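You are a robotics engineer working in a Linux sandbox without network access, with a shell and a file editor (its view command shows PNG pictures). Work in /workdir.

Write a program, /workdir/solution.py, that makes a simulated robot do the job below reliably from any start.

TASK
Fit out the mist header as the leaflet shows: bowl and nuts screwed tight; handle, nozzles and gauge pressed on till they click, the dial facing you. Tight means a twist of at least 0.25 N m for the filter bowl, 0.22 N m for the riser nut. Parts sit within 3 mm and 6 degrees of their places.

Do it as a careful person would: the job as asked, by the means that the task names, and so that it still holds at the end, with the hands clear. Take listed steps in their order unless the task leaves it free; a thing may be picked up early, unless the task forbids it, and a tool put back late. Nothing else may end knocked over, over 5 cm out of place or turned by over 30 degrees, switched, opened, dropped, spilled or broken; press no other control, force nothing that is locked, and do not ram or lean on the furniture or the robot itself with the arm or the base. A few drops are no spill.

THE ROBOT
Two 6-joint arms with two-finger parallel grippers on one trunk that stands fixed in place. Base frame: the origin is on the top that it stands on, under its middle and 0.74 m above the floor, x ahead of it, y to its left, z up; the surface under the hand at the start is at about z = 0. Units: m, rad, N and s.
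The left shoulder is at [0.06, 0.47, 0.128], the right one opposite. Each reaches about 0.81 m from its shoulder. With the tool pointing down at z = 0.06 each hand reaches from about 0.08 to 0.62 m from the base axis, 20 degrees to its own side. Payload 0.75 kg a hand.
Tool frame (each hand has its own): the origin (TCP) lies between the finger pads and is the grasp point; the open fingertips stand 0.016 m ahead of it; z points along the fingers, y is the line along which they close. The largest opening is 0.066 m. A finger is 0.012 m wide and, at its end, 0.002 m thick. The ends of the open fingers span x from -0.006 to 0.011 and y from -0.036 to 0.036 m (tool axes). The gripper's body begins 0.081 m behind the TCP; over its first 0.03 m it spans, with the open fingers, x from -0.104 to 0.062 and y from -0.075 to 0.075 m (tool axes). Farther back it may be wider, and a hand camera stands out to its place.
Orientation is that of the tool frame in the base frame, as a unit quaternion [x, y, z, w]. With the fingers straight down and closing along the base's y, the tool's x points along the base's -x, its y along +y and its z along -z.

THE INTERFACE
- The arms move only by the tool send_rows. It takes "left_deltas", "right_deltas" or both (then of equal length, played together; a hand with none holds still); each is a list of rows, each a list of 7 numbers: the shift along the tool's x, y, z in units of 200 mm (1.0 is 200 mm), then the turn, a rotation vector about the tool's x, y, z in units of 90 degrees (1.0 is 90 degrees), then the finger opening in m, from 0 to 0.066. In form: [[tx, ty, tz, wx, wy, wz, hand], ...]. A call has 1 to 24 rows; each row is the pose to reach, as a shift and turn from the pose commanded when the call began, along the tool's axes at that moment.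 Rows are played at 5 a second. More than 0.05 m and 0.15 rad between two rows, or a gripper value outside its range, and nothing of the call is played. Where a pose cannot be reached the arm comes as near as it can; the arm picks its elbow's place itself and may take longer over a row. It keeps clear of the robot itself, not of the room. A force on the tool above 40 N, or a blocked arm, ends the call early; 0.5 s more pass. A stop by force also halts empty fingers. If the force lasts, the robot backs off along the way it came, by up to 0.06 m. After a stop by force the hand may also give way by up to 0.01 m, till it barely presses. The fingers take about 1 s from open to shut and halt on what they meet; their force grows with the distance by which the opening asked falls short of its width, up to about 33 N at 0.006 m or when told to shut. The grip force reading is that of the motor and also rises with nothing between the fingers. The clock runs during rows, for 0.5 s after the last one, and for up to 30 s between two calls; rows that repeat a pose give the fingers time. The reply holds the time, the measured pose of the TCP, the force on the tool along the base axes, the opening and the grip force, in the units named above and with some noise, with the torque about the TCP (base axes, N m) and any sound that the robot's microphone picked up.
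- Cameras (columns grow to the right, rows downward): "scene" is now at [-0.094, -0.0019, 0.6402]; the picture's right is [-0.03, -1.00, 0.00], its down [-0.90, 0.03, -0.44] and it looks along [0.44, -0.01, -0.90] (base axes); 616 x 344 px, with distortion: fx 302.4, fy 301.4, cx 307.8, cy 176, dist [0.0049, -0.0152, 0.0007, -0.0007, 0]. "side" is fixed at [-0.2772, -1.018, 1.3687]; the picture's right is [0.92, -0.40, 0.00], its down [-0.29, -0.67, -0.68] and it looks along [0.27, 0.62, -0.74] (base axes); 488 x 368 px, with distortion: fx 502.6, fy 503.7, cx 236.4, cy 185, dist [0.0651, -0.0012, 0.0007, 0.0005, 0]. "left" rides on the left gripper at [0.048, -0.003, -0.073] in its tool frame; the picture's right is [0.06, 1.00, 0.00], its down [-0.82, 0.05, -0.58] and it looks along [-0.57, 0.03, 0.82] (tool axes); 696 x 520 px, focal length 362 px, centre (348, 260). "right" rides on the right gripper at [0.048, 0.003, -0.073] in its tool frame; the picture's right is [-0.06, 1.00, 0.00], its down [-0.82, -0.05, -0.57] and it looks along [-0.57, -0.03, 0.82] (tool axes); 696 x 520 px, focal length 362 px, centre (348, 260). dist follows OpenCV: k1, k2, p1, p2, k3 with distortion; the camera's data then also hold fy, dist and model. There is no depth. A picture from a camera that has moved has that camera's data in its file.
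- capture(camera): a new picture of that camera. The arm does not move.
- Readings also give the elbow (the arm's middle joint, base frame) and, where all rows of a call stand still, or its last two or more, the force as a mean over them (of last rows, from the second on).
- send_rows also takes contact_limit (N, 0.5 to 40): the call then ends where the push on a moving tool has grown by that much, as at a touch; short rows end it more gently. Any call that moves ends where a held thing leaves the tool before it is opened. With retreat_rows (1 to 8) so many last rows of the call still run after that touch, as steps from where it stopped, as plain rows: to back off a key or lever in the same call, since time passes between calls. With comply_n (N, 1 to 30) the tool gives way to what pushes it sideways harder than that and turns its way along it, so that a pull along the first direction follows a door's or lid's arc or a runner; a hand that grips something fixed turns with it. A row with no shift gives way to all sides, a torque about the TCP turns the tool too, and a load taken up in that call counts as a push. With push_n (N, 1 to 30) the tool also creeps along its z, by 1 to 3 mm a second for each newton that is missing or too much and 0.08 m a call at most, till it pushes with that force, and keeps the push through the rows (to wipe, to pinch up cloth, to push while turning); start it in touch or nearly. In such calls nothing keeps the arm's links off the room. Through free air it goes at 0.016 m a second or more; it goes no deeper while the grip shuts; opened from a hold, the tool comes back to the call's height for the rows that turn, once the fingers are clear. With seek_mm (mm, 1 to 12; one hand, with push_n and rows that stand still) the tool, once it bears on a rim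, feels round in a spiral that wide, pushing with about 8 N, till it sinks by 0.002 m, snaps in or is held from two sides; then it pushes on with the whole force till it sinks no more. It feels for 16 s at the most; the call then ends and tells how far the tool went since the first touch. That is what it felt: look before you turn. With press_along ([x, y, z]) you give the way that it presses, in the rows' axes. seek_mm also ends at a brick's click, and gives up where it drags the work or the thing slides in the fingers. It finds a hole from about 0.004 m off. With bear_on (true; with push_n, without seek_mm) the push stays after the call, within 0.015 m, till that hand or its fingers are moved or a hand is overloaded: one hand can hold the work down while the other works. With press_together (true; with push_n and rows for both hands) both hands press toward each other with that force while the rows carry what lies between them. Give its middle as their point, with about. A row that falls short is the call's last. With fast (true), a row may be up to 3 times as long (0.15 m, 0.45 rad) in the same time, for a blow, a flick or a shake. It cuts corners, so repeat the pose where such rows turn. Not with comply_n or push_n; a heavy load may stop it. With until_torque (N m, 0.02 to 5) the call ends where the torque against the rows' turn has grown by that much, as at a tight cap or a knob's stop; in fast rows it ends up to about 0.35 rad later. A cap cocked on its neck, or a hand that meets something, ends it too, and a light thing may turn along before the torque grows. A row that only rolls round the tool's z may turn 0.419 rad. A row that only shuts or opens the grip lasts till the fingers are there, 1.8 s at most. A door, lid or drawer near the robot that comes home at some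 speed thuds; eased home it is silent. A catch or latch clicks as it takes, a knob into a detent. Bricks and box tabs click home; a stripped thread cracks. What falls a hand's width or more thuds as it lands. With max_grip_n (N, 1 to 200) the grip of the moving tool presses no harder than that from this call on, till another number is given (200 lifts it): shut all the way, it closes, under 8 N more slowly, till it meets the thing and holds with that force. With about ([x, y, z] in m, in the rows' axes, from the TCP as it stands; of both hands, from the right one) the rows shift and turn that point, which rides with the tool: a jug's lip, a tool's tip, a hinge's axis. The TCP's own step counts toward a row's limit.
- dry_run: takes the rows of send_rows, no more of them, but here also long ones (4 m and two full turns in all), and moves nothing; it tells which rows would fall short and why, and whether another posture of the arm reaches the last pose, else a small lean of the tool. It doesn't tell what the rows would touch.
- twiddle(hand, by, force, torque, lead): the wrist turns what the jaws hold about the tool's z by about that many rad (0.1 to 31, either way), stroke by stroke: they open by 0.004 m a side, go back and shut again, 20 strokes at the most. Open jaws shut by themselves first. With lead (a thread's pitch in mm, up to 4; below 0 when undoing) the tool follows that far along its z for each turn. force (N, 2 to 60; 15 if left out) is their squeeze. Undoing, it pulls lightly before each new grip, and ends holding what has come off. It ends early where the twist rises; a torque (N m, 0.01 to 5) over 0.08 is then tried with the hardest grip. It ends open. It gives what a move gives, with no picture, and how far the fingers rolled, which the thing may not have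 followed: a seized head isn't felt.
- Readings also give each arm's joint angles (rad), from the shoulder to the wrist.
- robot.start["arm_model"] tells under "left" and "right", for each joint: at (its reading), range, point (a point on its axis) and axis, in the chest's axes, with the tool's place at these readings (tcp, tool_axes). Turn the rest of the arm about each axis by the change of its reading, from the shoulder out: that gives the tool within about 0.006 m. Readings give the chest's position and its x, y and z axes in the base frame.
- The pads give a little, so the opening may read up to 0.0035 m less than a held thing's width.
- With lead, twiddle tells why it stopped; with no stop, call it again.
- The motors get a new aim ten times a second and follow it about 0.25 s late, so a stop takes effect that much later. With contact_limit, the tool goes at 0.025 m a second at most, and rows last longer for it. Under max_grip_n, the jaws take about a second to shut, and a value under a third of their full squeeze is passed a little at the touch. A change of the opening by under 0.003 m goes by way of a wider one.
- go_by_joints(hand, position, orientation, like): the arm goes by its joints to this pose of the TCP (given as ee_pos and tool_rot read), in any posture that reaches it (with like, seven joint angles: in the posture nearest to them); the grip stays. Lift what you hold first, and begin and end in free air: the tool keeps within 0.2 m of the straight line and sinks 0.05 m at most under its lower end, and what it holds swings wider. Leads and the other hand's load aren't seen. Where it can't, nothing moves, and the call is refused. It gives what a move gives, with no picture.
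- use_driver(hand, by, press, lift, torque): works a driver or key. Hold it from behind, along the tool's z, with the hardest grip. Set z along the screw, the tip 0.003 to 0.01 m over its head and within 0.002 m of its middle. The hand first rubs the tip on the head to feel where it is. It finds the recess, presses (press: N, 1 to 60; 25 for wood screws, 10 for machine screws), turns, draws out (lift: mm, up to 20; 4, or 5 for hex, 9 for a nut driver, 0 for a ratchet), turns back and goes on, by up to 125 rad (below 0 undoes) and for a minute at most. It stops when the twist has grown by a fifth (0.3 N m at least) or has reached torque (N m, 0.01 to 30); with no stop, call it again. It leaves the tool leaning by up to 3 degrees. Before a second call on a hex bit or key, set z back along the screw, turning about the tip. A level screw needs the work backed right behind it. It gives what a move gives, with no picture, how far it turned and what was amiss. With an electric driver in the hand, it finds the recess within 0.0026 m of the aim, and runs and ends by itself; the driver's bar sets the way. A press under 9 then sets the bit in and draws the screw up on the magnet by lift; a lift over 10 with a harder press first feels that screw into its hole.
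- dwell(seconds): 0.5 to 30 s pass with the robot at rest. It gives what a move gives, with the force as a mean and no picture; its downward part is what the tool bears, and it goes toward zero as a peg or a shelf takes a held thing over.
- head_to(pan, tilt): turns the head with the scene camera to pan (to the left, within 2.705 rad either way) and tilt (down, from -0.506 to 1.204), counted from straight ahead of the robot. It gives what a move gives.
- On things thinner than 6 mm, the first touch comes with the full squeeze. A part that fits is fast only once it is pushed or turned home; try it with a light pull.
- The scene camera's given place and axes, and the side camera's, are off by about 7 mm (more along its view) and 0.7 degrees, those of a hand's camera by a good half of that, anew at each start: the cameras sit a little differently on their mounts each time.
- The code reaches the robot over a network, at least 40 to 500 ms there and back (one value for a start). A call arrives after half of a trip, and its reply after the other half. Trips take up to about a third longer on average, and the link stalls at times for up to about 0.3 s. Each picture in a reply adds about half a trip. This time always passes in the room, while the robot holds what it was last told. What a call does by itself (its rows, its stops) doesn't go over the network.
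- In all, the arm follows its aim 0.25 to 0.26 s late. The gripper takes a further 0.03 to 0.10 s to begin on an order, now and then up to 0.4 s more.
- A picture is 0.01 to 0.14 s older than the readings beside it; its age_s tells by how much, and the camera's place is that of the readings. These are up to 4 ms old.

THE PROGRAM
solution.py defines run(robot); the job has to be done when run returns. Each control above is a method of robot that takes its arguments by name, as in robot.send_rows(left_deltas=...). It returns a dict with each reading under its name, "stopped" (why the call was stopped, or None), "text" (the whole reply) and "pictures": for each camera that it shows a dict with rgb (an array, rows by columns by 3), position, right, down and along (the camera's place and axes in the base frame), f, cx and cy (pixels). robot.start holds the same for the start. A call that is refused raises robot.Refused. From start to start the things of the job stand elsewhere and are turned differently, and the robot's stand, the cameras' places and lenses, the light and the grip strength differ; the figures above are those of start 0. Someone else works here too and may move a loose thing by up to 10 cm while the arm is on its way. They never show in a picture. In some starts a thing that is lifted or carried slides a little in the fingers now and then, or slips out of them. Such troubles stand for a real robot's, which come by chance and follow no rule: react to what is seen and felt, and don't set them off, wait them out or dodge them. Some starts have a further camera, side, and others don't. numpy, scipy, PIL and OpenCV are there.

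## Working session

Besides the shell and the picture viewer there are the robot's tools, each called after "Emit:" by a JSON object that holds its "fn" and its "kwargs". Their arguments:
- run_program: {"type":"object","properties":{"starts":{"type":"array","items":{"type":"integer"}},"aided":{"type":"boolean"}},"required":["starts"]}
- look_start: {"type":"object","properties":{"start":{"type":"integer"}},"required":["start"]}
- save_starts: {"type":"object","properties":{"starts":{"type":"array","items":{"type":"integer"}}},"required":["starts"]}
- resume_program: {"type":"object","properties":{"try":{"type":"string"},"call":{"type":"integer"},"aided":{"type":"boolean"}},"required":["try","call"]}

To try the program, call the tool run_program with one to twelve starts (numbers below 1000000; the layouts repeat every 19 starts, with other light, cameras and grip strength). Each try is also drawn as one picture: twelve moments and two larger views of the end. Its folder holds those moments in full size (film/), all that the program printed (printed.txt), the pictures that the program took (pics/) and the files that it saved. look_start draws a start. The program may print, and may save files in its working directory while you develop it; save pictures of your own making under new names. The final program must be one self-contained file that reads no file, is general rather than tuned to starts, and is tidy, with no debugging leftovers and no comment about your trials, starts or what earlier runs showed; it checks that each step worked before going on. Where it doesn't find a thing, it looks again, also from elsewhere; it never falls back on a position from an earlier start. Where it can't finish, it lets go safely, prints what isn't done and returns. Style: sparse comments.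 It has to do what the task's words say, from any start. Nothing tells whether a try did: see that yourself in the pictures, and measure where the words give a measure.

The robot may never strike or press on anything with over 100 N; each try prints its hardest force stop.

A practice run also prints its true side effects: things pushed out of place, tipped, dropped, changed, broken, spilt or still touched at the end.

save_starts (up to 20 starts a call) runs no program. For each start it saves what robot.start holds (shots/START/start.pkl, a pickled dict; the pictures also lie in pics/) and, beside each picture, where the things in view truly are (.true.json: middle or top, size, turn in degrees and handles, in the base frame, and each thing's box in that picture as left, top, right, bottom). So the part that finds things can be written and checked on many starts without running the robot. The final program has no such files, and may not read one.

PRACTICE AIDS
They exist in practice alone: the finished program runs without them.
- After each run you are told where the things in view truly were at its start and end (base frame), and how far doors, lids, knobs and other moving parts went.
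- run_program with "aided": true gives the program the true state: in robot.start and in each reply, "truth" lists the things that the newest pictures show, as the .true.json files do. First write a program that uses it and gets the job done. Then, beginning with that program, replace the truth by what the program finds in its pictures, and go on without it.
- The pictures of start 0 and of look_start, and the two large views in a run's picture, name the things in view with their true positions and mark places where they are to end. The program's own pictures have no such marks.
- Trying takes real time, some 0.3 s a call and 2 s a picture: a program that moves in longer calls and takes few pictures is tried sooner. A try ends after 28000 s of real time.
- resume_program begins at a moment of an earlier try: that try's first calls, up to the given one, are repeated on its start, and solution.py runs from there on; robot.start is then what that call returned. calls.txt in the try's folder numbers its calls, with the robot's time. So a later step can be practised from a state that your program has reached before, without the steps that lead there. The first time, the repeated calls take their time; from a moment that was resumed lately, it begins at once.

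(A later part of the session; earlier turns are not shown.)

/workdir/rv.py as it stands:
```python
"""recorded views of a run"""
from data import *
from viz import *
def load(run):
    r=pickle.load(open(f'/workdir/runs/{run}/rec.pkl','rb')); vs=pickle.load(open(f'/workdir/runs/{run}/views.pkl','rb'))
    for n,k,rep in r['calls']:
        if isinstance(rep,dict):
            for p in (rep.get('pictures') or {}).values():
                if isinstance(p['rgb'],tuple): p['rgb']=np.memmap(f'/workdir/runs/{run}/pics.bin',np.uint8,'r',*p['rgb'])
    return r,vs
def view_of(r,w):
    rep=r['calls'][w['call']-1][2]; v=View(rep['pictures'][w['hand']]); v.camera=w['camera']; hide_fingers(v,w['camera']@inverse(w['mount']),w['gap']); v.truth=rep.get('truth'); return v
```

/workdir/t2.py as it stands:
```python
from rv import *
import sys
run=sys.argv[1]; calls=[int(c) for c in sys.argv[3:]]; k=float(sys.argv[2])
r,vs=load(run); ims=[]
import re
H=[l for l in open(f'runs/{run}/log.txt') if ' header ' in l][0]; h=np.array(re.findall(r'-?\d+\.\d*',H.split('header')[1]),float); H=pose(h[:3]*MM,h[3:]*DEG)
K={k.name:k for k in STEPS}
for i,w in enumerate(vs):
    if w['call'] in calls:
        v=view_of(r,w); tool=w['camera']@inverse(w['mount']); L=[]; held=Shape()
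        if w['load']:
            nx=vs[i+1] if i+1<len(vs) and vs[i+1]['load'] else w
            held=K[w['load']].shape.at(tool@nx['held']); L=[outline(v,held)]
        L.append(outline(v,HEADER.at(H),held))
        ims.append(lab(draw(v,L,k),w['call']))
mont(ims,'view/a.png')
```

```bash
cd /workdir; cat mode; sed -i 's/for yaw in (0,np.pi) if K.period>4 else (0,)/for yaw in K.yaws/' t7.py && python3 t7.py 13 GAUGE | cut -c1-220; (python3 plan1.py 0 1 4 6 7 8 10 | sed 's/sea:.*han:/han:/' & python3 plan1.py 11 12 14 16 17 18 | sed 's/sea:.*han:/han:/'; wait)
```

```text
only handle gauge
header [0.39 0.15] leaflet [0.53 0.02]
take [0.33 0.27] local [-0.12 -0.06] yaw 133
   left -28:27.0(box15 -1) -21:46.0(box5 -5) -14:156.6(box5 -10) -7:160.3(box5 -15) 0:160.3(box5 -15) 7:160.3(box5 -16) 14:160.3(box5 -16) 21:160.3(box5 -16) 28:160.3(box5 -16)
   left -28:160.2(box6 -16) -21:160.2(box6 -16) -14:160.2(box6 -16) -7:160.2(box6 -16) 0:160.2(box6 -15) 7:160.2(box6 -15) 14:132.1(box6 -9) 21:36.7(box8 -4) 28:27.9(box10 -1)
   right -28:unreach -21:unreach -14:unreach -7:unreach 0:unreach 7:unreach 14:unreach 21:unreach 28:unreach
   right -28:unreach -21:unreach -14:unreach -7:unreach 0:unreach 7:unreach 14:unreach 21:unreach 28:unreach
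fit -25
   left -28:3.1(box7 1) -21:3.3(box7 1) -14:3.3(box7 1) -7:3.5(box7 1) 0:3.7(box7 1) 7:3.5(box7 1) 14:3.3(box7 1) 21:3.3(box7 1) 28:3.1(box7 1)
   left -28:3.2(box8 1) -21:3.4(box8 1) -14:3.4(box8 1) -7:3.6(box8 1) 0:3.9(box8 1) 7:3.6(box8 1) 14:3.4(box8 1) 21:3.4(box8 1) 28:3.2(box8 1)
   right -28:unreach -21:unreach -14:unreach -7:unreach 0:unreach 7:unreach 14:unreach 21:unreach 28:unreach
   right -28:unreach -21:unreach -14:unreach -7:unreach 0:unreach 7:unreach 14:unreach 21:unreach 28:unreach
11: han:l-0 gau:l-7  58
12: han:l-0 gau:r7  34
14: han:l-0 gau:r-0>R(180,-16) gau:l21  46
16: han:l-0 gau:l-0!5  40
17: han:l7 gau:l-7  49
18: han:l-0 gau:r21>R(180,8) gau:l7  43
0: han:l-0 gau:l7  49
1: han:l-0 [there is no room to handle the gauge]  62
4: han:l-0 gau:l7  52
6: han:l-0 gau:l-7  35
7: han:l-0 gau:l14  67
8: EARLY han:l-0>R(84,200) han:l-0 gau:r-0>R(132,-64) gau:l7  41
10: han:l-0 gau:l7  42
```

Emit:
{"fn": "run_program", "kwargs": {"starts": [40,43,44,47,50,53,52,57], "aided": true}}

```text
start 40: the program ran to its end; ended at 225 s after 117 calls; force stops 0; side effects: none; picture: runs/018_start40/film.png
truly, at the start (base frame, m): filter seal middle [0.211, 0.289, 0.021], turned -101.0 degrees; filter screen middle [0.332, 0.108, 0.039], turned -164.0 degrees; riser middle [0.284, -0.149, 0.056], turned -91.0 degrees; riser middle [0.283, -0.194, 0.056], turned -91.0 degrees; riser middle [0.283, -0.239, 0.056], turned -91.0 degrees; valve handle middle [0.307, 0.317, 0.01], turned 109.0 degrees; filter bowl middle [0.172, 0.173, 0.043], turned -28.0 degrees; pressure gauge middle [0.18, -0.088, 0.04], turned 16.0 degrees; riser nut middle [0.555, -0.24, 0.01], turned -138.0 degrees; mist nozzle middle [0.345, -0.449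, 0.016], turned -25.0 degrees; riser nut middle [0.16, -0.34, 0.01], turned 70.0 degrees; mist nozzle middle [0.174, -0.254, 0.016], turned -45.0 degrees; riser nut middle [0.399, -0.393, 0.01], turned -30.0 degrees; mist nozzle middle [0.464, -0.246, 0.016], turned -46.0 degrees; fittings block middle [0.283, -0.159, 0.011], turned -91.0 degrees; leaflet middle [0.604, 0.085, 0.133], turned -101.0 degrees
truly, at the end (base frame, m): filter seal middle [0.211, 0.289, 0.021], turned -101.0 degrees; filter screen middle [0.332, 0.108, 0.039], turned -164.0 degrees; riser middle [0.284, -0.149, 0.056], turned -91.0 degrees; riser middle [0.283, -0.194, 0.056], turned -91.0 degrees; riser middle [0.283, -0.239, 0.056], turned -91.0 degrees; valve handle middle [0.39, 0.19, 0.076], turned 90.0 degrees; filter bowl middle [0.172, 0.173, 0.043], turned -28.0 degrees; pressure gauge middle [0.39, 0.025, 0.1], turned -90.0 degrees; riser nut middle [0.555, -0.24, 0.01], turned -138.0 degrees; mist nozzle middle [0.345, -0.449, 0.016], turned -25.0 degrees; riser nut middle [0.16, -0.34, 0.01], turned 70.0 degrees; mist nozzle middle [0.174, -0.254, 0.016], turned -45.0 degrees; riser nut middle [0.399, -0.393, 0.01], turned -30.0 degrees; mist nozzle middle [0.464, -0.246, 0.016], turned -46.0 degrees; seal rest middle [0.211, 0.289, 0.009], turned -101.0 degrees
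trouble at call 77 the gauge isn't where it was

start 43: the program ran to its end; ended at 225 s after 134 calls; force stops 0; side effects: none; picture: runs/018_start43/film.png
truly, at the start (base frame, m): filter seal middle [0.262, 0.232, 0.021], turned -93.0 degrees; filter screen middle [0.247, 0.127, 0.039], turned 100.0 degrees; riser middle [0.278, -0.205, 0.056], turned -74.0 degrees; riser middle [0.29, -0.248, 0.056], turned -74.0 degrees; riser middle [0.302, -0.292, 0.056], turned -74.0 degrees; valve handle middle [0.158, 0.239, 0.01], turned -54.0 degrees; filter bowl middle [0.256, -0.019, 0.043], turned 170.0 degrees; pressure gauge middle [0.138, 0.008, 0.04], turned -163.0 degrees; riser nut middle [0.261, -0.408, 0.01], turned -44.0 degrees; mist nozzle middle [0.117, -0.267, 0.016], turned 81.0 degrees; riser nut middle [0.467, -0.366, 0.01], turned -133.0 degrees; mist nozzle middle [0.47, -0.25, 0.016], turned 38.0 degrees; riser nut middle [0.123, -0.13, 0.01], turned -105.0 degrees; mist nozzle middle [0.388, -0.397, 0.016], turned 148.0 degrees; fittings block middle [0.28, -0.215, 0.011], turned -74.0 degrees; seal rest middle [0.262, 0.232, 0.009], turned -93.0 degrees
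truly, at the end (base frame, m): filter seal middle [0.262, 0.232, 0.021], turned -93.0 degrees; filter screen middle [0.247, 0.127, 0.039], turned 100.0 degrees; riser middle [0.278, -0.205, 0.056], turned -74.0 degrees; riser middle [0.29, -0.248, 0.056], turned -74.0 degrees; riser middle [0.302, -0.292, 0.056], turned -74.0 degrees; valve handle middle [0.39, 0.14, 0.076], turned -90.0 degrees; filter bowl middle [0.256, -0.019, 0.043], turned 170.0 degrees; pressure gauge middle [0.39, -0.025, 0.1], turned -90.0 degrees; riser nut middle [0.261, -0.408, 0.01], turned -44.0 degrees; mist nozzle middle [0.117, -0.267, 0.016], turned 81.0 degrees; riser nut middle [0.467, -0.366, 0.01], turned -133.0 degrees; mist nozzle middle [0.47, -0.25, 0.016], turned 38.0 degrees; riser nut middle [0.123, -0.13, 0.01], turned -105.0 degrees; mist nozzle middle [0.388, -0.397, 0.016], turned 148.0 degrees; seal rest middle [0.262, 0.232, 0.009], turned -93.0 degrees; fittings block middle [0.28, -0.215, 0.011], turned -74.0 degrees
trouble at call 80 the gauge isn't in the fingers as it should be
trouble at call 91 the gauge didn't stay where it was set down

start 44: the program ran to its end; ended at 163 s after 101 calls; force stops 0; side effects: none; picture: runs/018_start44/film.png
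truly, at the start (base frame, m): filter seal middle [0.092, 0.282, 0.021], turned -63.0 degrees; filter screen middle [0.097, 0.196, 0.039], turned 126.0 degrees; riser middle [0.175, -0.118, 0.056], turned -102.0 degrees; riser middle [0.166, -0.162, 0.056], turned -102.0 degrees; riser middle [0.156, -0.206, 0.056], turned -102.0 degrees; valve handle middle [0.401, 0.251, 0.01], turned 131.0 degrees; filter bowl middle [0.181, 0.093, 0.043], turned 55.0 degrees; pressure gauge middle [0.028, 0.185, 0.04], turned -121.0 degrees; riser nut middle [0.161, -0.3, 0.01], turned 145.0 degrees; mist nozzle middle [0.383, -0.123, 0.016], turned 29.0 degrees; riser nut middle [-0.005, -0.322, 0.01], turned 17.0 degrees; mist nozzle middle [0.263, -0.242, 0.016], turned 67.0 degrees; riser nut middle [0.095, 0.042, 0.01], turned 166.0 degrees; mist nozzle middle [0.419, -0.161, 0.016], turned -88.0 degrees; fittings block middle [0.173, -0.128, 0.011], turned -102.0 degrees; leaflet middle [0.554, 0.115, 0.133], turned -93.0 degrees
truly, at the end (base frame, m): filter seal middle [0.092, 0.282, 0.021], turned -63.0 degrees; filter screen middle [0.097, 0.196, 0.039], turned 126.0 degrees; riser middle [0.175, -0.118, 0.056], turned -102.0 degrees; riser middle [0.166, -0.162, 0.056], turned -102.0 degrees; riser middle [0.156, -0.206, 0.056], turned -102.0 degrees; valve handle middle [0.29, 0.24, 0.076], turned 90.0 degrees; filter bowl middle [0.181, 0.093, 0.043], turned 55.0 degrees; pressure gauge middle [0.29, 0.075, 0.1], turned -90.0 degrees; riser nut middle [0.161, -0.3, 0.01], turned 145.0 degrees; mist nozzle middle [0.383, -0.123, 0.016], turned 29.0 degrees; riser nut middle [-0.005, -0.322, 0.01], turned 17.0 degrees; mist nozzle middle [0.263, -0.242, 0.016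], turned 67.0 degrees; riser nut middle [0.095, 0.042, 0.01], turned 166.0 degrees; mist nozzle middle [0.419, -0.161, 0.016], turned -88.0 degrees; seal rest middle [0.092, 0.282, 0.009], turned -63.0 degrees

start 47: the program ran to its end; ended at 367 s after 188 calls; force stops 0; side effects: none; picture: runs/018_start47/film.png
truly, at the start (base frame, m): filter seal middle [0.282, 0.226, 0.021], turned -56.0 degrees; filter screen middle [0.164, 0.231, 0.039], turned -144.0 degrees; riser middle [0.335, -0.102, 0.056], turned -87.0 degrees; riser middle [0.338, -0.147, 0.056], turned -87.0 degrees; riser middle [0.34, -0.192, 0.056], turned -87.0 degrees; valve handle middle [0.542, 0.117, 0.01], turned -97.0 degrees; filter bowl middle [0.228, 0.12, 0.043], turned 126.0 degrees; pressure gauge middle [0.146, -0.049, 0.04], turned -45.0 degrees; riser nut middle [0.447, -0.33, 0.01], turned 135.0 degrees; mist nozzle middle [0.425, -0.275, 0.016], turned 92.0 degrees; riser nut middle [0.527, -0.045, 0.01], turned 151.0 degrees; mist nozzle middle [0.16, -0.267, 0.016], turned -116.0 degrees; riser nut middle [0.212, -0.17, 0.01], turned -9.0 degrees; mist nozzle middle [0.387, -0.407, 0.016], turned 167.0 degrees; fittings block middle [0.336, -0.112, 0.011], turned -87.0 degrees; seal rest middle [0.282, 0.226, 0.009], turned -56.0 degrees
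truly, at the end (base frame, m): filter seal middle [0.282, 0.226, 0.021], turned -56.0 degrees; filter screen middle [0.164, 0.231, 0.039], turned -144.0 degrees; riser middle [0.335, -0.102, 0.056], turned -87.0 degrees; riser middle [0.338, -0.147, 0.056], turned -87.0 degrees; riser middle [0.34, -0.192, 0.056], turned -87.0 degrees; valve handle middle [0.44, 0.19, 0.076], turned 90.0 degrees; filter bowl middle [0.228, 0.12, 0.043], turned 126.0 degrees; pressure gauge middle [0.44, 0.025, 0.1], turned -90.0 degrees; riser nut middle [0.447, -0.33, 0.01], turned 135.0 degrees; mist nozzle middle [0.425, -0.275, 0.016], turned 92.0 degrees; riser nut middle [0.527, -0.045, 0.01], turned 151.0 degrees; mist nozzle middle [0.16, -0.267, 0.016], turned -116.0 degrees; riser nut middle [0.212, -0.17, 0.01], turned -9.0 degrees; mist nozzle middle [0.387, -0.407, 0.016], turned 167.0 degrees; seal rest middle [0.282, 0.226, 0.009], turned -56.0 degrees
trouble at call 42 the handle isn't where it was
trouble at call 102 the gauge isn't in the fingers as it should be
trouble at call 130 the gauge can't be put on as it is held
trouble at call 137 the gauge isn't in the fingers as it should be
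trouble at call 142 the gauge isn't in the fingers as it should be

start 50: the program ran to its end; ended at 1100 s after 480 calls; force stops 0; side effects: none; picture: runs/018_start50/film.png
truly, at the start (base frame, m): filter seal middle [0.263, 0.251, 0.021], turned -106.0 degrees; filter screen middle [0.182, 0.184, 0.039], turned 161.0 degrees; riser middle [0.173, -0.031, 0.056], turned -108.0 degrees; riser middle [0.159, -0.074, 0.056], turned -108.0 degrees; riser middle [0.146, -0.117, 0.056], turned -108.0 degrees; valve handle middle [0.493, 0.167, 0.01], turned 81.0 degrees; filter bowl middle [0.488, -0.179, 0.043], turned -84.0 degrees; pressure gauge middle [0.478, -0.299, 0.04], turned -73.0 degrees; riser nut middle [0.434, -0.51, 0.01], turned 123.0 degrees; mist nozzle middle [0.302, -0.211, 0.016], turned -135.0 degrees; riser nut middle [0.41, -0.368, 0.01], turned 8.0 degrees; mist nozzle middle [0.148, -0.32, 0.016], turned -35.0 degrees; riser nut middle [0.162, -0.25, 0.01], turned -70.0 degrees; mist nozzle middle [0.582, -0.353, 0.016], turned -106.0 degrees; seal rest middle [0.263, 0.251, 0.009], turned -106.0 degrees; fittings block middle [0.17, -0.041, 0.011], turned -108.0 degrees
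truly, at the end (base frame, m): filter seal middle [0.263, 0.251, 0.021], turned -106.0 degrees; filter screen middle [0.182, 0.184, 0.039], turned 161.0 degrees; riser middle [0.173, -0.031, 0.056], turned -108.0 degrees; riser middle [0.159, -0.074, 0.056], turned -108.0 degrees; riser middle [0.146, -0.117, 0.056], turned -108.0 degrees; valve handle middle [0.39, 0.14, 0.076], turned 90.0 degrees; filter bowl middle [0.488, -0.179, 0.043], turned -84.0 degrees; pressure gauge middle [0.272, -0.008, 0.012], turned 124.0 degrees; riser nut middle [0.434, -0.51, 0.01], turned 123.0 degrees; mist nozzle middle [0.302, -0.211, 0.016], turned -135.0 degrees; riser nut middle [0.41, -0.368, 0.01], turned 8.0 degrees; mist nozzle middle [0.148, -0.32, 0.016], turned -35.0 degrees; riser nut middle [0.162, -0.25, 0.01], turned -70.0 degrees; mist nozzle middle [0.582, -0.353, 0.016], turned -106.0 degrees; fittings block middle [0.17, -0.041, 0.011], turned -108.0 degrees; seal rest middle [0.263, 0.251, 0.009], turned -106.0 degrees
trouble at call 82 the gauge can't be put on as it is held
trouble at call 202 the gauge didn't go on
trouble at call 213 the gauge didn't stay where it was set down
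trouble at call 267 no gauge was found
trouble at call 320 no gauge was found
trouble at call 373 no gauge was found
trouble at call 426 no gauge was found
trouble at call 480 no gauge was found
Stopped: no gauge was found

start 53: the program ran to its end; ended at 274 s after 130 calls; force stops 0; side effects: none; picture: runs/018_start53/film.png
truly, at the start (base frame, m): filter seal middle [0.138, 0.281, 0.021], turned -126.0 degrees; filter screen middle [0.432, 0.108, 0.039], turned 166.0 degrees; riser middle [0.22, -0.117, 0.056], turned -90.0 degrees; riser middle [0.22, -0.162, 0.056], turned -90.0 degrees; riser middle [0.22, -0.207, 0.056], turned -90.0 degrees; valve handle middle [0.458, 0.326, 0.01], turned 77.0 degrees; filter bowl middle [0.198, 0.117, 0.043], turned 5.0 degrees; pressure gauge middle [0.424, 0.022, 0.04], turned 123.0 degrees; riser nut middle [0.147, 0.038, 0.01], turned 82.0 degrees; mist nozzle middle [0.494, -0.304, 0.016], turned -3.0 degrees; riser nut middle [0.136, -0.355, 0.01], turned 66.0 degrees; mist nozzle middle [0.377, -0.315, 0.016], turned -79.0 degrees; riser nut middle [0.261, -0.284, 0.01], turned 101.0 degrees; mist nozzle middle [0.418, -0.053, 0.016], turned -143.0 degrees; leaflet middle [0.573, -0.017, 0.133], turned -89.0 degrees; fittings block middle [0.22, -0.127, 0.011], turned -90.0 degrees
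truly, at the end (base frame, m): filter seal middle [0.138, 0.281, 0.021], turned -126.0 degrees; filter screen middle [0.432, 0.108, 0.039], turned 166.0 degrees; riser middle [0.22, -0.117, 0.056], turned -90.0 degrees; riser middle [0.22, -0.162, 0.056], turned -90.0 degrees; riser middle [0.22, -0.207, 0.056], turned -90.0 degrees; valve handle middle [0.34, 0.19, 0.076], turned 90.0 degrees; filter bowl middle [0.198, 0.117, 0.043], turned 5.0 degrees; pressure gauge middle [0.34, 0.025, 0.1], turned -90.0 degrees; riser nut middle [0.147, 0.038, 0.01], turned 82.0 degrees; mist nozzle middle [0.494, -0.304, 0.016], turned -3.0 degrees; riser nut middle [0.136, -0.355, 0.01], turned 66.0 degrees; mist nozzle middle [0.377, -0.315, 0.016], turned -79.0 degrees; riser nut middle [0.261, -0.284, 0.01], turned 101.0 degrees; mist nozzle middle [0.418, -0.053, 0.016], turned -143.0 degrees; seal rest middle [0.138, 0.281, 0.009], turned -126.0 degrees

start 52: the program ran to its end; ended at 858 s after 390 calls; force stops 0; side effects: none; picture: runs/018_start52/film.png
truly, at the start (base frame, m): filter seal middle [0.227, 0.171, 0.021], turned -103.0 degrees; filter screen middle [0.376, 0.4, 0.039], turned 86.0 degrees; riser middle [0.304, -0.066, 0.056], turned -82.0 degrees; riser middle [0.31, -0.11, 0.056], turned -82.0 degrees; riser middle [0.316, -0.155, 0.056], turned -82.0 degrees; valve handle middle [0.449, 0.281, 0.01], turned -176.0 degrees; filter bowl middle [0.323, 0.09, 0.043], turned -29.0 degrees; pressure gauge middle [0.206, -0.215, 0.04], turned -20.0 degrees; riser nut middle [0.265, -0.403, 0.01], turned -144.0 degrees; mist nozzle middle [0.382, -0.113, 0.016], turned 157.0 degrees; riser nut middle [0.144, -0.043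, 0.01], turned -107.0 degrees; mist nozzle middle [0.519, -0.007, 0.016], turned -121.0 degrees; riser nut middle [0.105, -0.172, 0.01], turned -101.0 degrees; mist nozzle middle [0.504, -0.406, 0.016], turned 55.0 degrees; seal rest middle [0.227, 0.171, 0.009], turned -103.0 degrees; fittings block middle [0.305, -0.076, 0.011], turned -82.0 degrees
truly, at the end (base frame, m): filter seal middle [0.227, 0.171, 0.021], turned -103.0 degrees; filter screen middle [0.376, 0.4, 0.039], turned 86.0 degrees; riser middle [0.304, -0.066, 0.056], turned -82.0 degrees; riser middle [0.31, -0.11, 0.056], turned -82.0 degrees; riser middle [0.316, -0.155, 0.056], turned -82.0 degrees; valve handle middle [0.44, 0.19, 0.076], turned 90.0 degrees; filter bowl middle [0.323, 0.09, 0.043], turned -29.0 degrees; pressure gauge middle [0.273, 0.359, 0.012], turned -11.0 degrees; riser nut middle [0.265, -0.403, 0.01], turned -144.0 degrees; mist nozzle middle [0.382, -0.113, 0.016], turned 157.0 degrees; riser nut middle [0.144, -0.043, 0.01], turned -107.0 degrees; mist nozzle middle [0.519, -0.007, 0.016], turned -121.0 degrees; riser nut middle [0.105, -0.172, 0.01], turned -101.0 degrees; mist nozzle middle [0.504, -0.406, 0.016], turned 55.0 degrees; fittings block middle [0.305, -0.076, 0.011], turned -82.0 degrees; seal rest middle [0.227, 0.171, 0.009], turned -103.0 degrees
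trouble at call 103 the gauge isn't in the fingers as it should be
trouble at call 131 the gauge can't be put on as it is held
trouble at call 159 the gauge can't be put on as it is held
trouble at call 171 the gauge didn't stay where it was set down
trouble at call 225 no gauge was found
trouble at call 280 no gauge was found
trouble at call 335 no gauge was found
trouble at call 390 no gauge was found
Stopped: no gauge was found

start 57: the program ran to its end; ended at 170 s after 94 calls; force stops 0; side effects: none; picture: runs/018_start57/film.png
truly, at the start (base frame, m): filter seal middle [0.13, 0.313, 0.021], turned -97.0 degrees; filter screen middle [0.4, 0.292, 0.039], turned 160.0 degrees; riser middle [0.232, -0.005, 0.056], turned -98.0 degrees; riser middle [0.226, -0.049, 0.056], turned -98.0 degrees; riser middle [0.22, -0.094, 0.056], turned -98.0 degrees; valve handle middle [0.107, 0.18, 0.01], turned 167.0 degrees; filter bowl middle [0.133, 0.008, 0.043], turned -166.0 degrees; pressure gauge middle [0.064, -0.096, 0.04], turned -2.0 degrees; riser nut middle [0.168, -0.213, 0.01], turned -79.0 degrees; mist nozzle middle [0.316, -0.224, 0.016], turned -137.0 degrees; riser nut middle [0.377, -0.228, 0.01], turned -157.0 degrees; mist nozzle middle [0.322, -0.316, 0.016], turned 50.0 degrees; riser nut middle [0.423, -0.049, 0.01], turned -155.0 degrees; mist nozzle middle [0.473, -0.026, 0.016], turned 81.0 degrees; fittings block middle [0.231, -0.015, 0.011], turned -98.0 degrees; seal rest middle [0.13, 0.313, 0.009], turned -97.0 degrees
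truly, at the end (base frame, m): filter seal middle [0.13, 0.313, 0.021], turned -97.0 degrees; filter screen middle [0.4, 0.292, 0.039], turned 160.0 degrees; riser middle [0.232, -0.005, 0.056], turned -98.0 degrees; riser middle [0.226, -0.049, 0.056], turned -98.0 degrees; riser middle [0.22, -0.094, 0.056], turned -98.0 degrees; valve handle middle [0.34, 0.29, 0.076], turned 90.0 degrees; filter bowl middle [0.133, 0.008, 0.043], turned -166.0 degrees; pressure gauge middle [0.34, 0.125, 0.1], turned -90.0 degrees; riser nut middle [0.168, -0.213, 0.01], turned -79.0 degrees; mist nozzle middle [0.316, -0.224, 0.016], turned -137.0 degrees; riser nut middle [0.377, -0.228, 0.01], turned -157.0 degrees; mist nozzle middle [0.322, -0.316, 0.016], turned 50.0 degrees; riser nut middle [0.423, -0.049, 0.01], turned -155.0 degrees; mist nozzle middle [0.473, -0.026, 0.016], turned 81.0 degrees; seal rest middle [0.13, 0.313, 0.009], turned -97.0 degrees
```

```bash
cd /workdir; for s in 40 43 44 47 50 52 53 57; do tail -1 runs/018_start$s/log.txt; done; for s in 43 47; do echo == $s; sed -n '/MOVE gauge/,$p' runs/018_start$s/log.txt | grep -v "press\|self" | cut -c1-175 | head -48; done
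```

```text
[117 224] cpu 30.17304497 mem 228 wall {'go_by_joints': 47, 'send_rows': 231, 'head_to': 2, 'capture': 37}
[134 225] cpu 35.691810126 mem 233 wall {'go_by_joints': 48, 'send_rows': 241, 'head_to': 2, 'capture': 39}
[101 163] cpu 25.876298314 mem 219 wall {'go_by_joints': 42, 'send_rows': 176, 'head_to': 1, 'capture': 31}
[188 367] cpu 49.038308974 mem 222 wall {'go_by_joints': 86, 'send_rows': 420, 'head_to': 2, 'capture': 58}
[480 1099] cpu 103.831592295 mem 226 wall {'go_by_joints': 311, 'send_rows': 1120, 'head_to': 54, 'capture': 156}
[390 857] cpu 85.576664808 mem 235 wall {'go_by_joints': 172, 'send_rows': 890, 'head_to': 38, 'capture': 136}
[130 274] cpu 35.74398398 mem 216 wall {'go_by_joints': 57, 'send_rows': 286, 'head_to': 1, 'capture': 48}
[94 170] cpu 28.883391125 mem 235 wall {'go_by_joints': 35, 'send_rows': 191, 'head_to': 1, 'capture': 32}
== 43
[63 109] === MOVE gauge right x -25 from [143.7  15.5  -0. ] to False tilt 7 yaw 107
[70 128] check bowl False kept 1.00/76 [0. 0. 0. 0. 0. 0.] [255.8  -8.2   0. ]
[73 131] check gauge True kept 0.56/195 [0.1 0.3 0.7 0.  0.  0.1] [139.7  17.7   0.8]
[75 133]   settle [ 1.2 -1.2  1.2] > [-0.5  0.8  0.4] 2 elbow 0.98
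[77 136]   settle [-0.9  0.6  0.7] > [-0.3 -0.1 -1.6] 1 elbow 1.05
[80 139] load False 0.39/154 0.38/152 [0. 0. 0. 0. 0. 0.] gap 48.6 TRUE [139.   8.] z29 tilt0 yaw-164.0 is [140.5  17.4  29.3]
[80 139] !!! TROUBLE the gauge isn't in the fingers as it should be
[85 149] load True 0.43/167 0.52/216 [ 6.7 -0.  -1.6  0.1  3.6  0.2] gap 48.6 TRUE [ 178. -218.] z12 tilt1 yaw-60.0 is [ 173.1 -211.8   14.3]
[87 152]   down [3.2 1.7 4. ] foot 1.0 [ 1.5 -1.2 10.9]
[91 155] check gauge False GONE 0.18/64 [0. 0. 0. 0. 0. 0.] [ 180. -208.    0.]
[91 155] !!! TROUBLE the gauge didn't stay where it was set down
[98 167] found gauge(188,-204) missing []
[98 167] === MOVE gauge right x -25 from [ 188.  -203.8    0. ] to False tilt -7 yaw 32
[105 183] check gauge True kept 0.61/164 [1.4 1.1 1.9 0.  0.  0.3] [ 186.5 -205.1    2. ]
[106 184]   settle [-0.8 -1.6  1.3] > [-0.1 -0.2 -0.9] 1 elbow 2.05
[110 189] load True 0.54/172 0.56/176 [ 0.7 -0.2  0.6  0.   1.  -0. ] gap 49.0 TRUE [ 185. -214.] z30 tilt1 yaw-59.0 is [ 186.6 -203.6   31.6]
[113 196] load True 0.62/194 0.60/187 [ 0.1  0.1  0.3 -0.   0.3  0. ] gap 49.0 TRUE [389. -26.] z87 tilt1 yaw-90.0 is [390.6 -16.3  88.7]
[115 199] load True 0.62/198 0.63/200 [ 0.1  0.1  0.2 -0.   0.2  0. ] gap 49.0 TRUE [390. -26.] z76 tilt2 yaw-90.0 is [391.4 -17.1  77.8]
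[118 202]   settle [-0.3 -0.7 -0.7] > [ 0.2 -0.1 -0.2] 3 elbow 0.57
[119 204]   down [0.7 0.1 1.7] foot 71.0 [ 7.2 10.1  1.4]
[120 204]   down [ 0.7  0.1 -1.9] foot 62.1 [2.8 3.7 3.7]
[121 205]   < send_rows {} None ['heard: snap']
[131 214] confirm gauge 0.72/209 [ 0.4  0.1  1.5 -0.1 -1.3  0. ] TRUE [390. -25.] z60 tilt0 yaw-90.0
[134 225] cpu 35.691810126 mem 233 wall {'go_by_joints': 48, 'send_rows': 241, 'head_to': 2, 'capture': 39}
== 47
[82 163] === MOVE gauge left x -25 from [153.1 -49.1  -0. ] to False tilt 14 yaw -136
[86 175] check seal False kept 0.00/0 [0. 0. 0. 0. 0. 0.] [292.1 223.3  18. ]
[86 175] check riser False kept 0.52/172 [0. 0. 0. 0. 0. 0.] [ 342.7 -106.3    8.1]
[89 178] check gauge True kept 0.56/242 [ 1.1  0.8 -2.2  0.   0.   0. ] [159.1 -52.6  -2.6]
[91 181]   settle [-4.3 -2.5  7. ] > [ 1.1 -0.5  1.6] 2 elbow 0.65
[94 185]   settle [ 1.   0.6 -0.1] > [ 0.7 -0.3 -0.4] 2 elbow 0.75
[97 188] load True 0.30/125 0.41/170 [-0.7  0.7 -1.4 -0.8 -0.8  1. ] gap 48.3 TRUE [144. -48.] z30 tilt0 yaw-45.0 is [157.5 -52.5  28.2]
[100 196] load True 0.31/90 0.44/125 [-0.5 -0.2 -2.8  0.3 -2.2 -0.1] gap 48.3 TRUE [436.  25.] z86 tilt1 yaw-89.0 is [447.1  19.4  88.6]
[102 198] load False 0.40/121 0.40/122 [0. 0. 0. 0. 0. 0.] gap 48.3 TRUE [439.  25.] z77 tilt2 yaw-89.0 is [448.8  19.9  79.7]
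[102 198] !!! TROUBLE the gauge isn't in the fingers as it should be
[108 215] load True 0.43/184 0.47/205 [ 0.   0.2  0.2 -0.3  0.1  0.3] gap 48.3 TRUE [335. 420.] z9 tilt3 yaw151.0 is [347.9 415.3  12.1]
[110 219]   down [-0.3 -0.4  4.7] foot 1.7 [-1.1  0.  14.5]
[114 223] === MOVE gauge left x -25 from [348.  416.7  -0.4] to False tilt -14 yaw -120
[121 236] check gauge True kept 0.59/149 [-0.2 -0.3  1.6  0.   0.   0.2] [348.7 417.5   1.4]
[125 242] load True 0.52/152 0.62/178 [ 1.9 -0.1  0.3  0.   1.6 -0.1] gap 48.6 TRUE [336. 423.] z29 tilt0 yaw151.0 is [348.4 416.6  31. ]
[130 261] load True 0.26/70 0.52/144 [ 3.6 -0.2 -3.8 -0.   3.7 -0.1] gap 47.4 TRUE [438.  23.] z89 tilt3 yaw-90.0 is [450.3  17.4  91.3]
[130 261] !!! TROUBLE the gauge can't be put on as it is held
[137 284] load False 0.28/75 0.36/124 [0. 0. 0. 0. 0. 0.] gap 46.4 TRUE [333. 419.] z14 tilt2 yaw150.0 is [347.1 415.2  13.1]
[137 284] !!! TROUBLE the gauge isn't in the fingers as it should be
[142 294] load False 0.28/77 0.35/124 [0. 0. 0. 0. 0. 0.] gap 46.4 TRUE [335. 422.] z15 tilt2 yaw61.0 is [348.1 416.6  14.1]
[142 294] !!! TROUBLE the gauge isn't in the fingers as it should be
[147 301] load True 0.29/77 0.57/157 [ 2.4  0.1 -3.8  0.   3.  -0. ] gap 45.8 TRUE [263. 397.] z17 tilt1 yaw31.0 is [274.7 395.   17.9]
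[149 305]   down [-0.1 -1.1  3.1] foot 0.1 [-3.  -0.3 15.4]
[153 309] === MOVE gauge left x -25 from [275.9 389.4   0.4] to False tilt -14 yaw 121
[159 316] check gauge True kept 0.57/143 [0.  0.3 1.2 0.  0.  0.4] [275.9 389.5   1.6]
[163 322] load True 0.49/145 0.58/171 [ 1.6  0.   0.5 -0.1  1.2  0.3] gap 48.8 TRUE [263. 392.] z29 tilt1 yaw30.0 is [276.  389.3  30.8]
[167 335] load True 0.56/163 0.60/174 [-0.   0.2  0.5 -0.   0.4  0.1] gap 48.8 TRUE [438.  24.] z85 tilt1 yaw-90.0 is [448.5  18.6  85.9]
[169 337] load True 0.57/167 0.57/168 [ 0.1 -0.   0.4  0.   0.3 -0. ] gap 48.8 TRUE [439.  24.] z76 tilt2 yaw-90.0 is [448.7  18.5  76.6]
[173 342]   settle [-1.  -1.5 -2. ] > [ 0.9 -0.2 -3.5] 4 elbow 0.44
[174 344]   down [ 0.7 -0.1 -0.2] foot 65.8 [  8.8 -11.1   0.4]
[177 347]   < send_rows {} None ['heard: snap']
[185 355] confirm gauge 0.70/171 [ 0.4  0.2  1.3 -0.1 -1.5  0.2] TRUE [440.  25.] z60 tilt0 yaw-90.0
[188 367] cpu 49.038308974 mem 222 wall {'go_by_joints': 86, 'send_rows': 420, 'head_to': 2, 'capture': 58}
```

```bash
cd /workdir && for s in 50 52; do echo == $s; sed -n '/MOVE gauge/,$p' runs/018_start$s/log.txt | grep -v "press\|self\|down" | cut -c1-175 | head -42; done
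```

```text
== 50
[63 136] === MOVE gauge right x -25 from [ 472.6 -293.6   -0.1] to False tilt 7 yaw -164
[73 161] check gauge True kept 0.65/234 [ 1.   0.6 -0.6  0.   0.  -0.1] [ 474.3 -291.7   -0.8]
[74 163]   settle [-1.4 -2.3  3.1] > [ 0.8 -0.8 -1.6] 1 elbow 1.40
[78 169] load True 0.53/164 0.55/170 [ 0.5  0.1 -1.  -0.  -0.1 -0.2] gap 48.1 TRUE [ 478. -299.] z28 tilt1 yaw-73.0 is [ 473.2 -292.2   28.7]
[82 182] load True 0.10/27 0.64/156 [-3.6 -0.2 -6.7  0.1 -3.7  0.2] gap 46.0 TRUE [390. -25.] z90 tilt2 yaw-90.0 is [388.3 -19.1  92.3]
[82 182] !!! TROUBLE the gauge can't be put on as it is held
[88 202] load True 0.42/152 0.49/174 [ 0.1 -0.   0.9  0.   0.6 -0. ] gap 46.0 TRUE [ 281. -406.] z12 tilt2 yaw30.0 is [ 276.4 -400.4   13. ]
[95 213] === MOVE gauge right x -25 from [ 277.8 -401.     0.1] to False tilt -7 yaw 120
[102 228] check gauge True kept 0.69/172 [-0.5  0.9  0.5  0.   0.   0.2] [ 276.9 -400.     0.8]
[106 235] load True 0.60/172 0.60/172 [ 0.9  0.1  0.6 -0.   1.1  0.2] gap 48.8 TRUE [ 282. -406.] z30 tilt0 yaw30.0 is [ 275.8 -398.5   30.4]
[111 256] load True 0.63/176 0.65/182 [-0.3 -0.1  1.7  0.  -0.1 -0.1] gap 48.8 TRUE [391. -25.] z81 tilt5 yaw-90.0 is [387.1 -20.7  84.5]
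[113 259] load True 0.62/177 0.63/176 [ 0.1 -0.   0.3  0.   0.3 -0.1] gap 48.8 TRUE [390. -24.] z76 tilt5 yaw-90.0 is [386.2 -19.9  78.7]
[116 265]   settle [-0.8 -0.6 -1.6] > [-0.3  0.6  0.2] 1 elbow 0.55
[120 270]   settle [-2.5 -0.4 -0.8] > [ 0.4 -0.1 -1.1] 2 elbow 0.57
[126 278]   settle [-0.4 -1.9 -1.8] > [-1.  -0.2 -1.5] 4 elbow 0.55
[131 284] load True 0.62/175 0.62/176 [-0. -0.  0.  0. -0. -0.] gap 48.8 TRUE [390. -22.] z86 tilt6 yaw-90.0 is [386.7 -17.7  88.7]
[133 287] load True 0.62/173 0.62/174 [0.  0.  0.1 0.  0.1 0. ] gap 48.8 TRUE [389. -24.] z77 tilt6 yaw-90.0 is [385.6 -19.5  79.6]
[137 293]   settle [ 0.8 -0.1  1.1] > [ 0.   0.2 -0.3] 4 elbow 0.57
[143 301]   settle [-0.5 -0.8 -2. ] > [-0.8 -0.8  1.6] 4 elbow 0.57
[148 308]   settle [ 1.2 -2.7 -0.7] > [ 0.   0.4 -0.1] 3 elbow 0.55
[152 313]   settle [-0.9  0.3 -1.2] > [0.  0.6 0.6] 2 elbow 0.58
[157 319] load True 0.65/178 0.64/178 [-0.7 -0.  -0.   0.  -0.7 -0.1] gap 48.5 TRUE [391. -23.] z87 tilt6 yaw-90.0 is [387.1 -18.6  90.2]
[159 322] load True 0.65/177 0.65/177 [ 0. -0.  0. -0. -0.  0.] gap 48.5 TRUE [391. -25.] z76 tilt6 yaw-90.0 is [386.7 -20.5  79.4]
[163 328]   settle [-1.2 -1.7  0.9] > [-0.3 -0.2 -1.7] 4 elbow 0.56
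[168 334]   settle [ 0.7 -0.3  2.8] > [0.4 0.3 0.3] 3 elbow 0.57
[171 338]   settle [-1.5  0.5 -1.2] > [ 0.   0.4 -0.1] 1 elbow 0.58
[177 346]   settle [ 1.5 -1.5 -1.9] > [-0.3 -1.1  2. ] 4 elbow 0.54
[182 352] load True 0.65/178 0.64/178 [-0.1  0.  -0.1  0.  -0.2 -0. ] gap 48.5 TRUE [389. -25.] z83 tilt6 yaw-90.0 is [384.9 -20.6  86.5]
[184 355] load True 0.64/178 0.64/177 [ 0.  -0.   0.1  0.   0.  -0. ] gap 48.5 TRUE [390. -23.] z79 tilt6 yaw-90.0 is [386.6 -18.7  82. ]
[188 362]   settle [3.  1.9 3.5] > [-0.6  0.5 -0.7] 4 elbow 0.60
[191 366]   settle [-1.7  0.1 -2.1] > [0.2 0.6 0.4] 1 elbow 0.55
[194 370]   settle [ 0.7 -1.3 -2.1] > [-0.2 -0.2  0.6] 1 elbow 0.57
[200 378]   settle [-0.8  0.6 -0.5] > [-0.7 -0.2 -2.2] 4 elbow 0.60
[202 381] !!! TROUBLE the gauge didn't go on
[207 393] load True 0.53/150 0.56/163 [-0.1  0.1 -0.  -0.  -0.1  0.1] gap 48.5 TRUE [257.  -2.] z5 tilt6 yaw180.0 is [250.8   4.5   9.8]
[213 402] check gauge False GONE 0.10/23 [0. 0. 0. 0. 0. 0.] [252.   8.   0.]
[221 420] check screen False GONE 0.75/21 [0. 0. 0. 0. 0. 0.] [174.8 193.5  -0. ]
[221 420] found screen(175,194) missing ['gauge']
[223 423] check screen False GONE 0.88/22 [0. 0. 0. 0. 0. 0.] [174.8 193.7   0. ]
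[223 423] found screen(177,183) missing ['gauge']
[233 451] check bowl False kept 0.31/49 [0. 0. 0. 0. 0. 0.] [ 482.9 -173.4   -0.1]
[267 544] !!! TROUBLE no gauge was found
== 52
[85 159] === MOVE gauge right x None from [ 207.9 -221.9   -0. ] to [228.   8.   0.] tilt -0 yaw -110
[95 183] check gauge True kept 0.66/207 [ 0.3  0.8 -1.7  0.   0.  -0. ] [ 210.2 -220.    -1.7]
[96 184]   settle [-0.6 -1.2  5.5] > [-0.1 -0.1 -1.1] 1 elbow 1.95
[100 190] load True 0.50/171 0.51/180 [-0.2 -0.3 -0.7 -0.  -0.   0.1] gap 47.9 TRUE [ 206. -216.] z29 tilt1 yaw-19.0 is [ 210.1 -220.5   28.3]
[103 196] load False 0.38/134 0.40/141 [0. 0. 0. 0. 0. 0.] gap 47.9 TRUE [223.  12.] z12 tilt1 yaw-89.0 is [229.4   6.7  11.5]
[103 196] !!! TROUBLE the gauge isn't in the fingers as it should be
[109 210] load True 0.54/189 0.53/185 [ 0.3  0.2  0.4 -0.   0.8 -0.2] gap 47.9 TRUE [224.  12.] z13 tilt1 yaw90.0 is [229.3   6.7  12.9]
[116 220] === MOVE gauge left x -25 from [227.1   6.4  -0.4] to False tilt 21 yaw -0
[126 247] check gauge True kept 0.50/205 [ 0.1  0.  -1.   0.   0.   0.4] [224.2   7.3  -1.8]
[127 248]   settle [2.8 2.  2.5] > [-0.5 -0.5  1. ] 1 elbow 0.94
[131 254] load True 0.30/120 0.53/213 [-1.1  0.3 -1.8 -0.3 -0.8  0.2] gap 48.2 TRUE [222.  12.] z30 tilt1 yaw90.0 is [224.9   7.2  30.4]
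[131 254] !!! TROUBLE the gauge can't be put on as it is held
[137 267] load True 0.48/215 0.54/242 [ 0.5 -0.1  0.7 -0.   1.2  0. ] gap 48.2 TRUE [268. 326.] z12 tilt1 yaw150.0 is [275.7 320.7  13.4]
[144 276] === MOVE gauge left x -25 from [275.5 320.7  -0.1] to False tilt 21 yaw 60
[150 284] check gauge True kept 0.49/202 [ 0.2 -0.3  0.5  0.   0.   0. ] [275.7 320.3   0.1]
[152 288]   settle [ 0.5  1.3 -0.5] > [-0.4 -0.4 -0.3] 1 elbow 2.16
[155 291] load True 0.49/222 0.50/227 [ 0.1 -0.4 -0.3  0.2  0.8 -0.1] gap 48.7 TRUE [268. 327.] z29 tilt0 yaw150.0 is [275.4 321.3  28.8]
[159 305] load True 0.31/98 0.46/141 [-3.6 -0.7 -1.1  0.9 -4.8 -0.2] gap 48.4 TRUE [438.  23.] z86 tilt1 yaw-90.0 is [447.8  14.9  88.2]
[159 305] !!! TROUBLE the gauge can't be put on as it is held
[165 321] load True 0.44/196 0.50/227 [ 1.3  0.2  0.3 -0.1  1.2  0.2] gap 48.7 TRUE [267. 323.] z11 tilt4 yaw-29.0 is [274.6 318.6  13.2]
[171 328] check gauge False GONE 0.07/28 [0. 0. 0. 0. 0. 0.] [276. 320.   0.]
[190 370] check nozzle False kept 0.22/9 [0. 0. 0. 0. 0. 0.] [ 386.4 -120.4   -0. ]
[225 456] !!! TROUBLE no gauge was found
[240 487] check nozzle False kept 0.66/75 [0. 0. 0. 0. 0. 0.] [523.5 -14.6  -0.1]
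[245 502] check nozzle False kept 0.43/18 [0. 0. 0. 0. 0. 0.] [ 386.5 -119.1   -0. ]
[280 590] !!! TROUBLE no gauge was found
[300 636] check nozzle False kept 0.29/12 [0. 0. 0. 0. 0. 0.] [ 386.3 -119.7   -0. ]
[335 724] !!! TROUBLE no gauge was found
[350 755] check nozzle False kept 0.72/86 [0. 0. 0. 0. 0. 0.] [522.9 -15.   -0.1]
[355 769] check nozzle False kept 0.24/10 [0. 0. 0. 0. 0. 0.] [ 386.2 -120.1   -0.1]
[390 857] !!! TROUBLE no gauge was found
[390 857] cpu 85.576664808 mem 235 wall {'go_by_joints': 172, 'send_rows': 890, 'head_to': 38, 'capture': 136}
```

```bash
cd /workdir && python3 t2.py 018_start50 1.2 78 82 106 113
```

```text
(no output)
```

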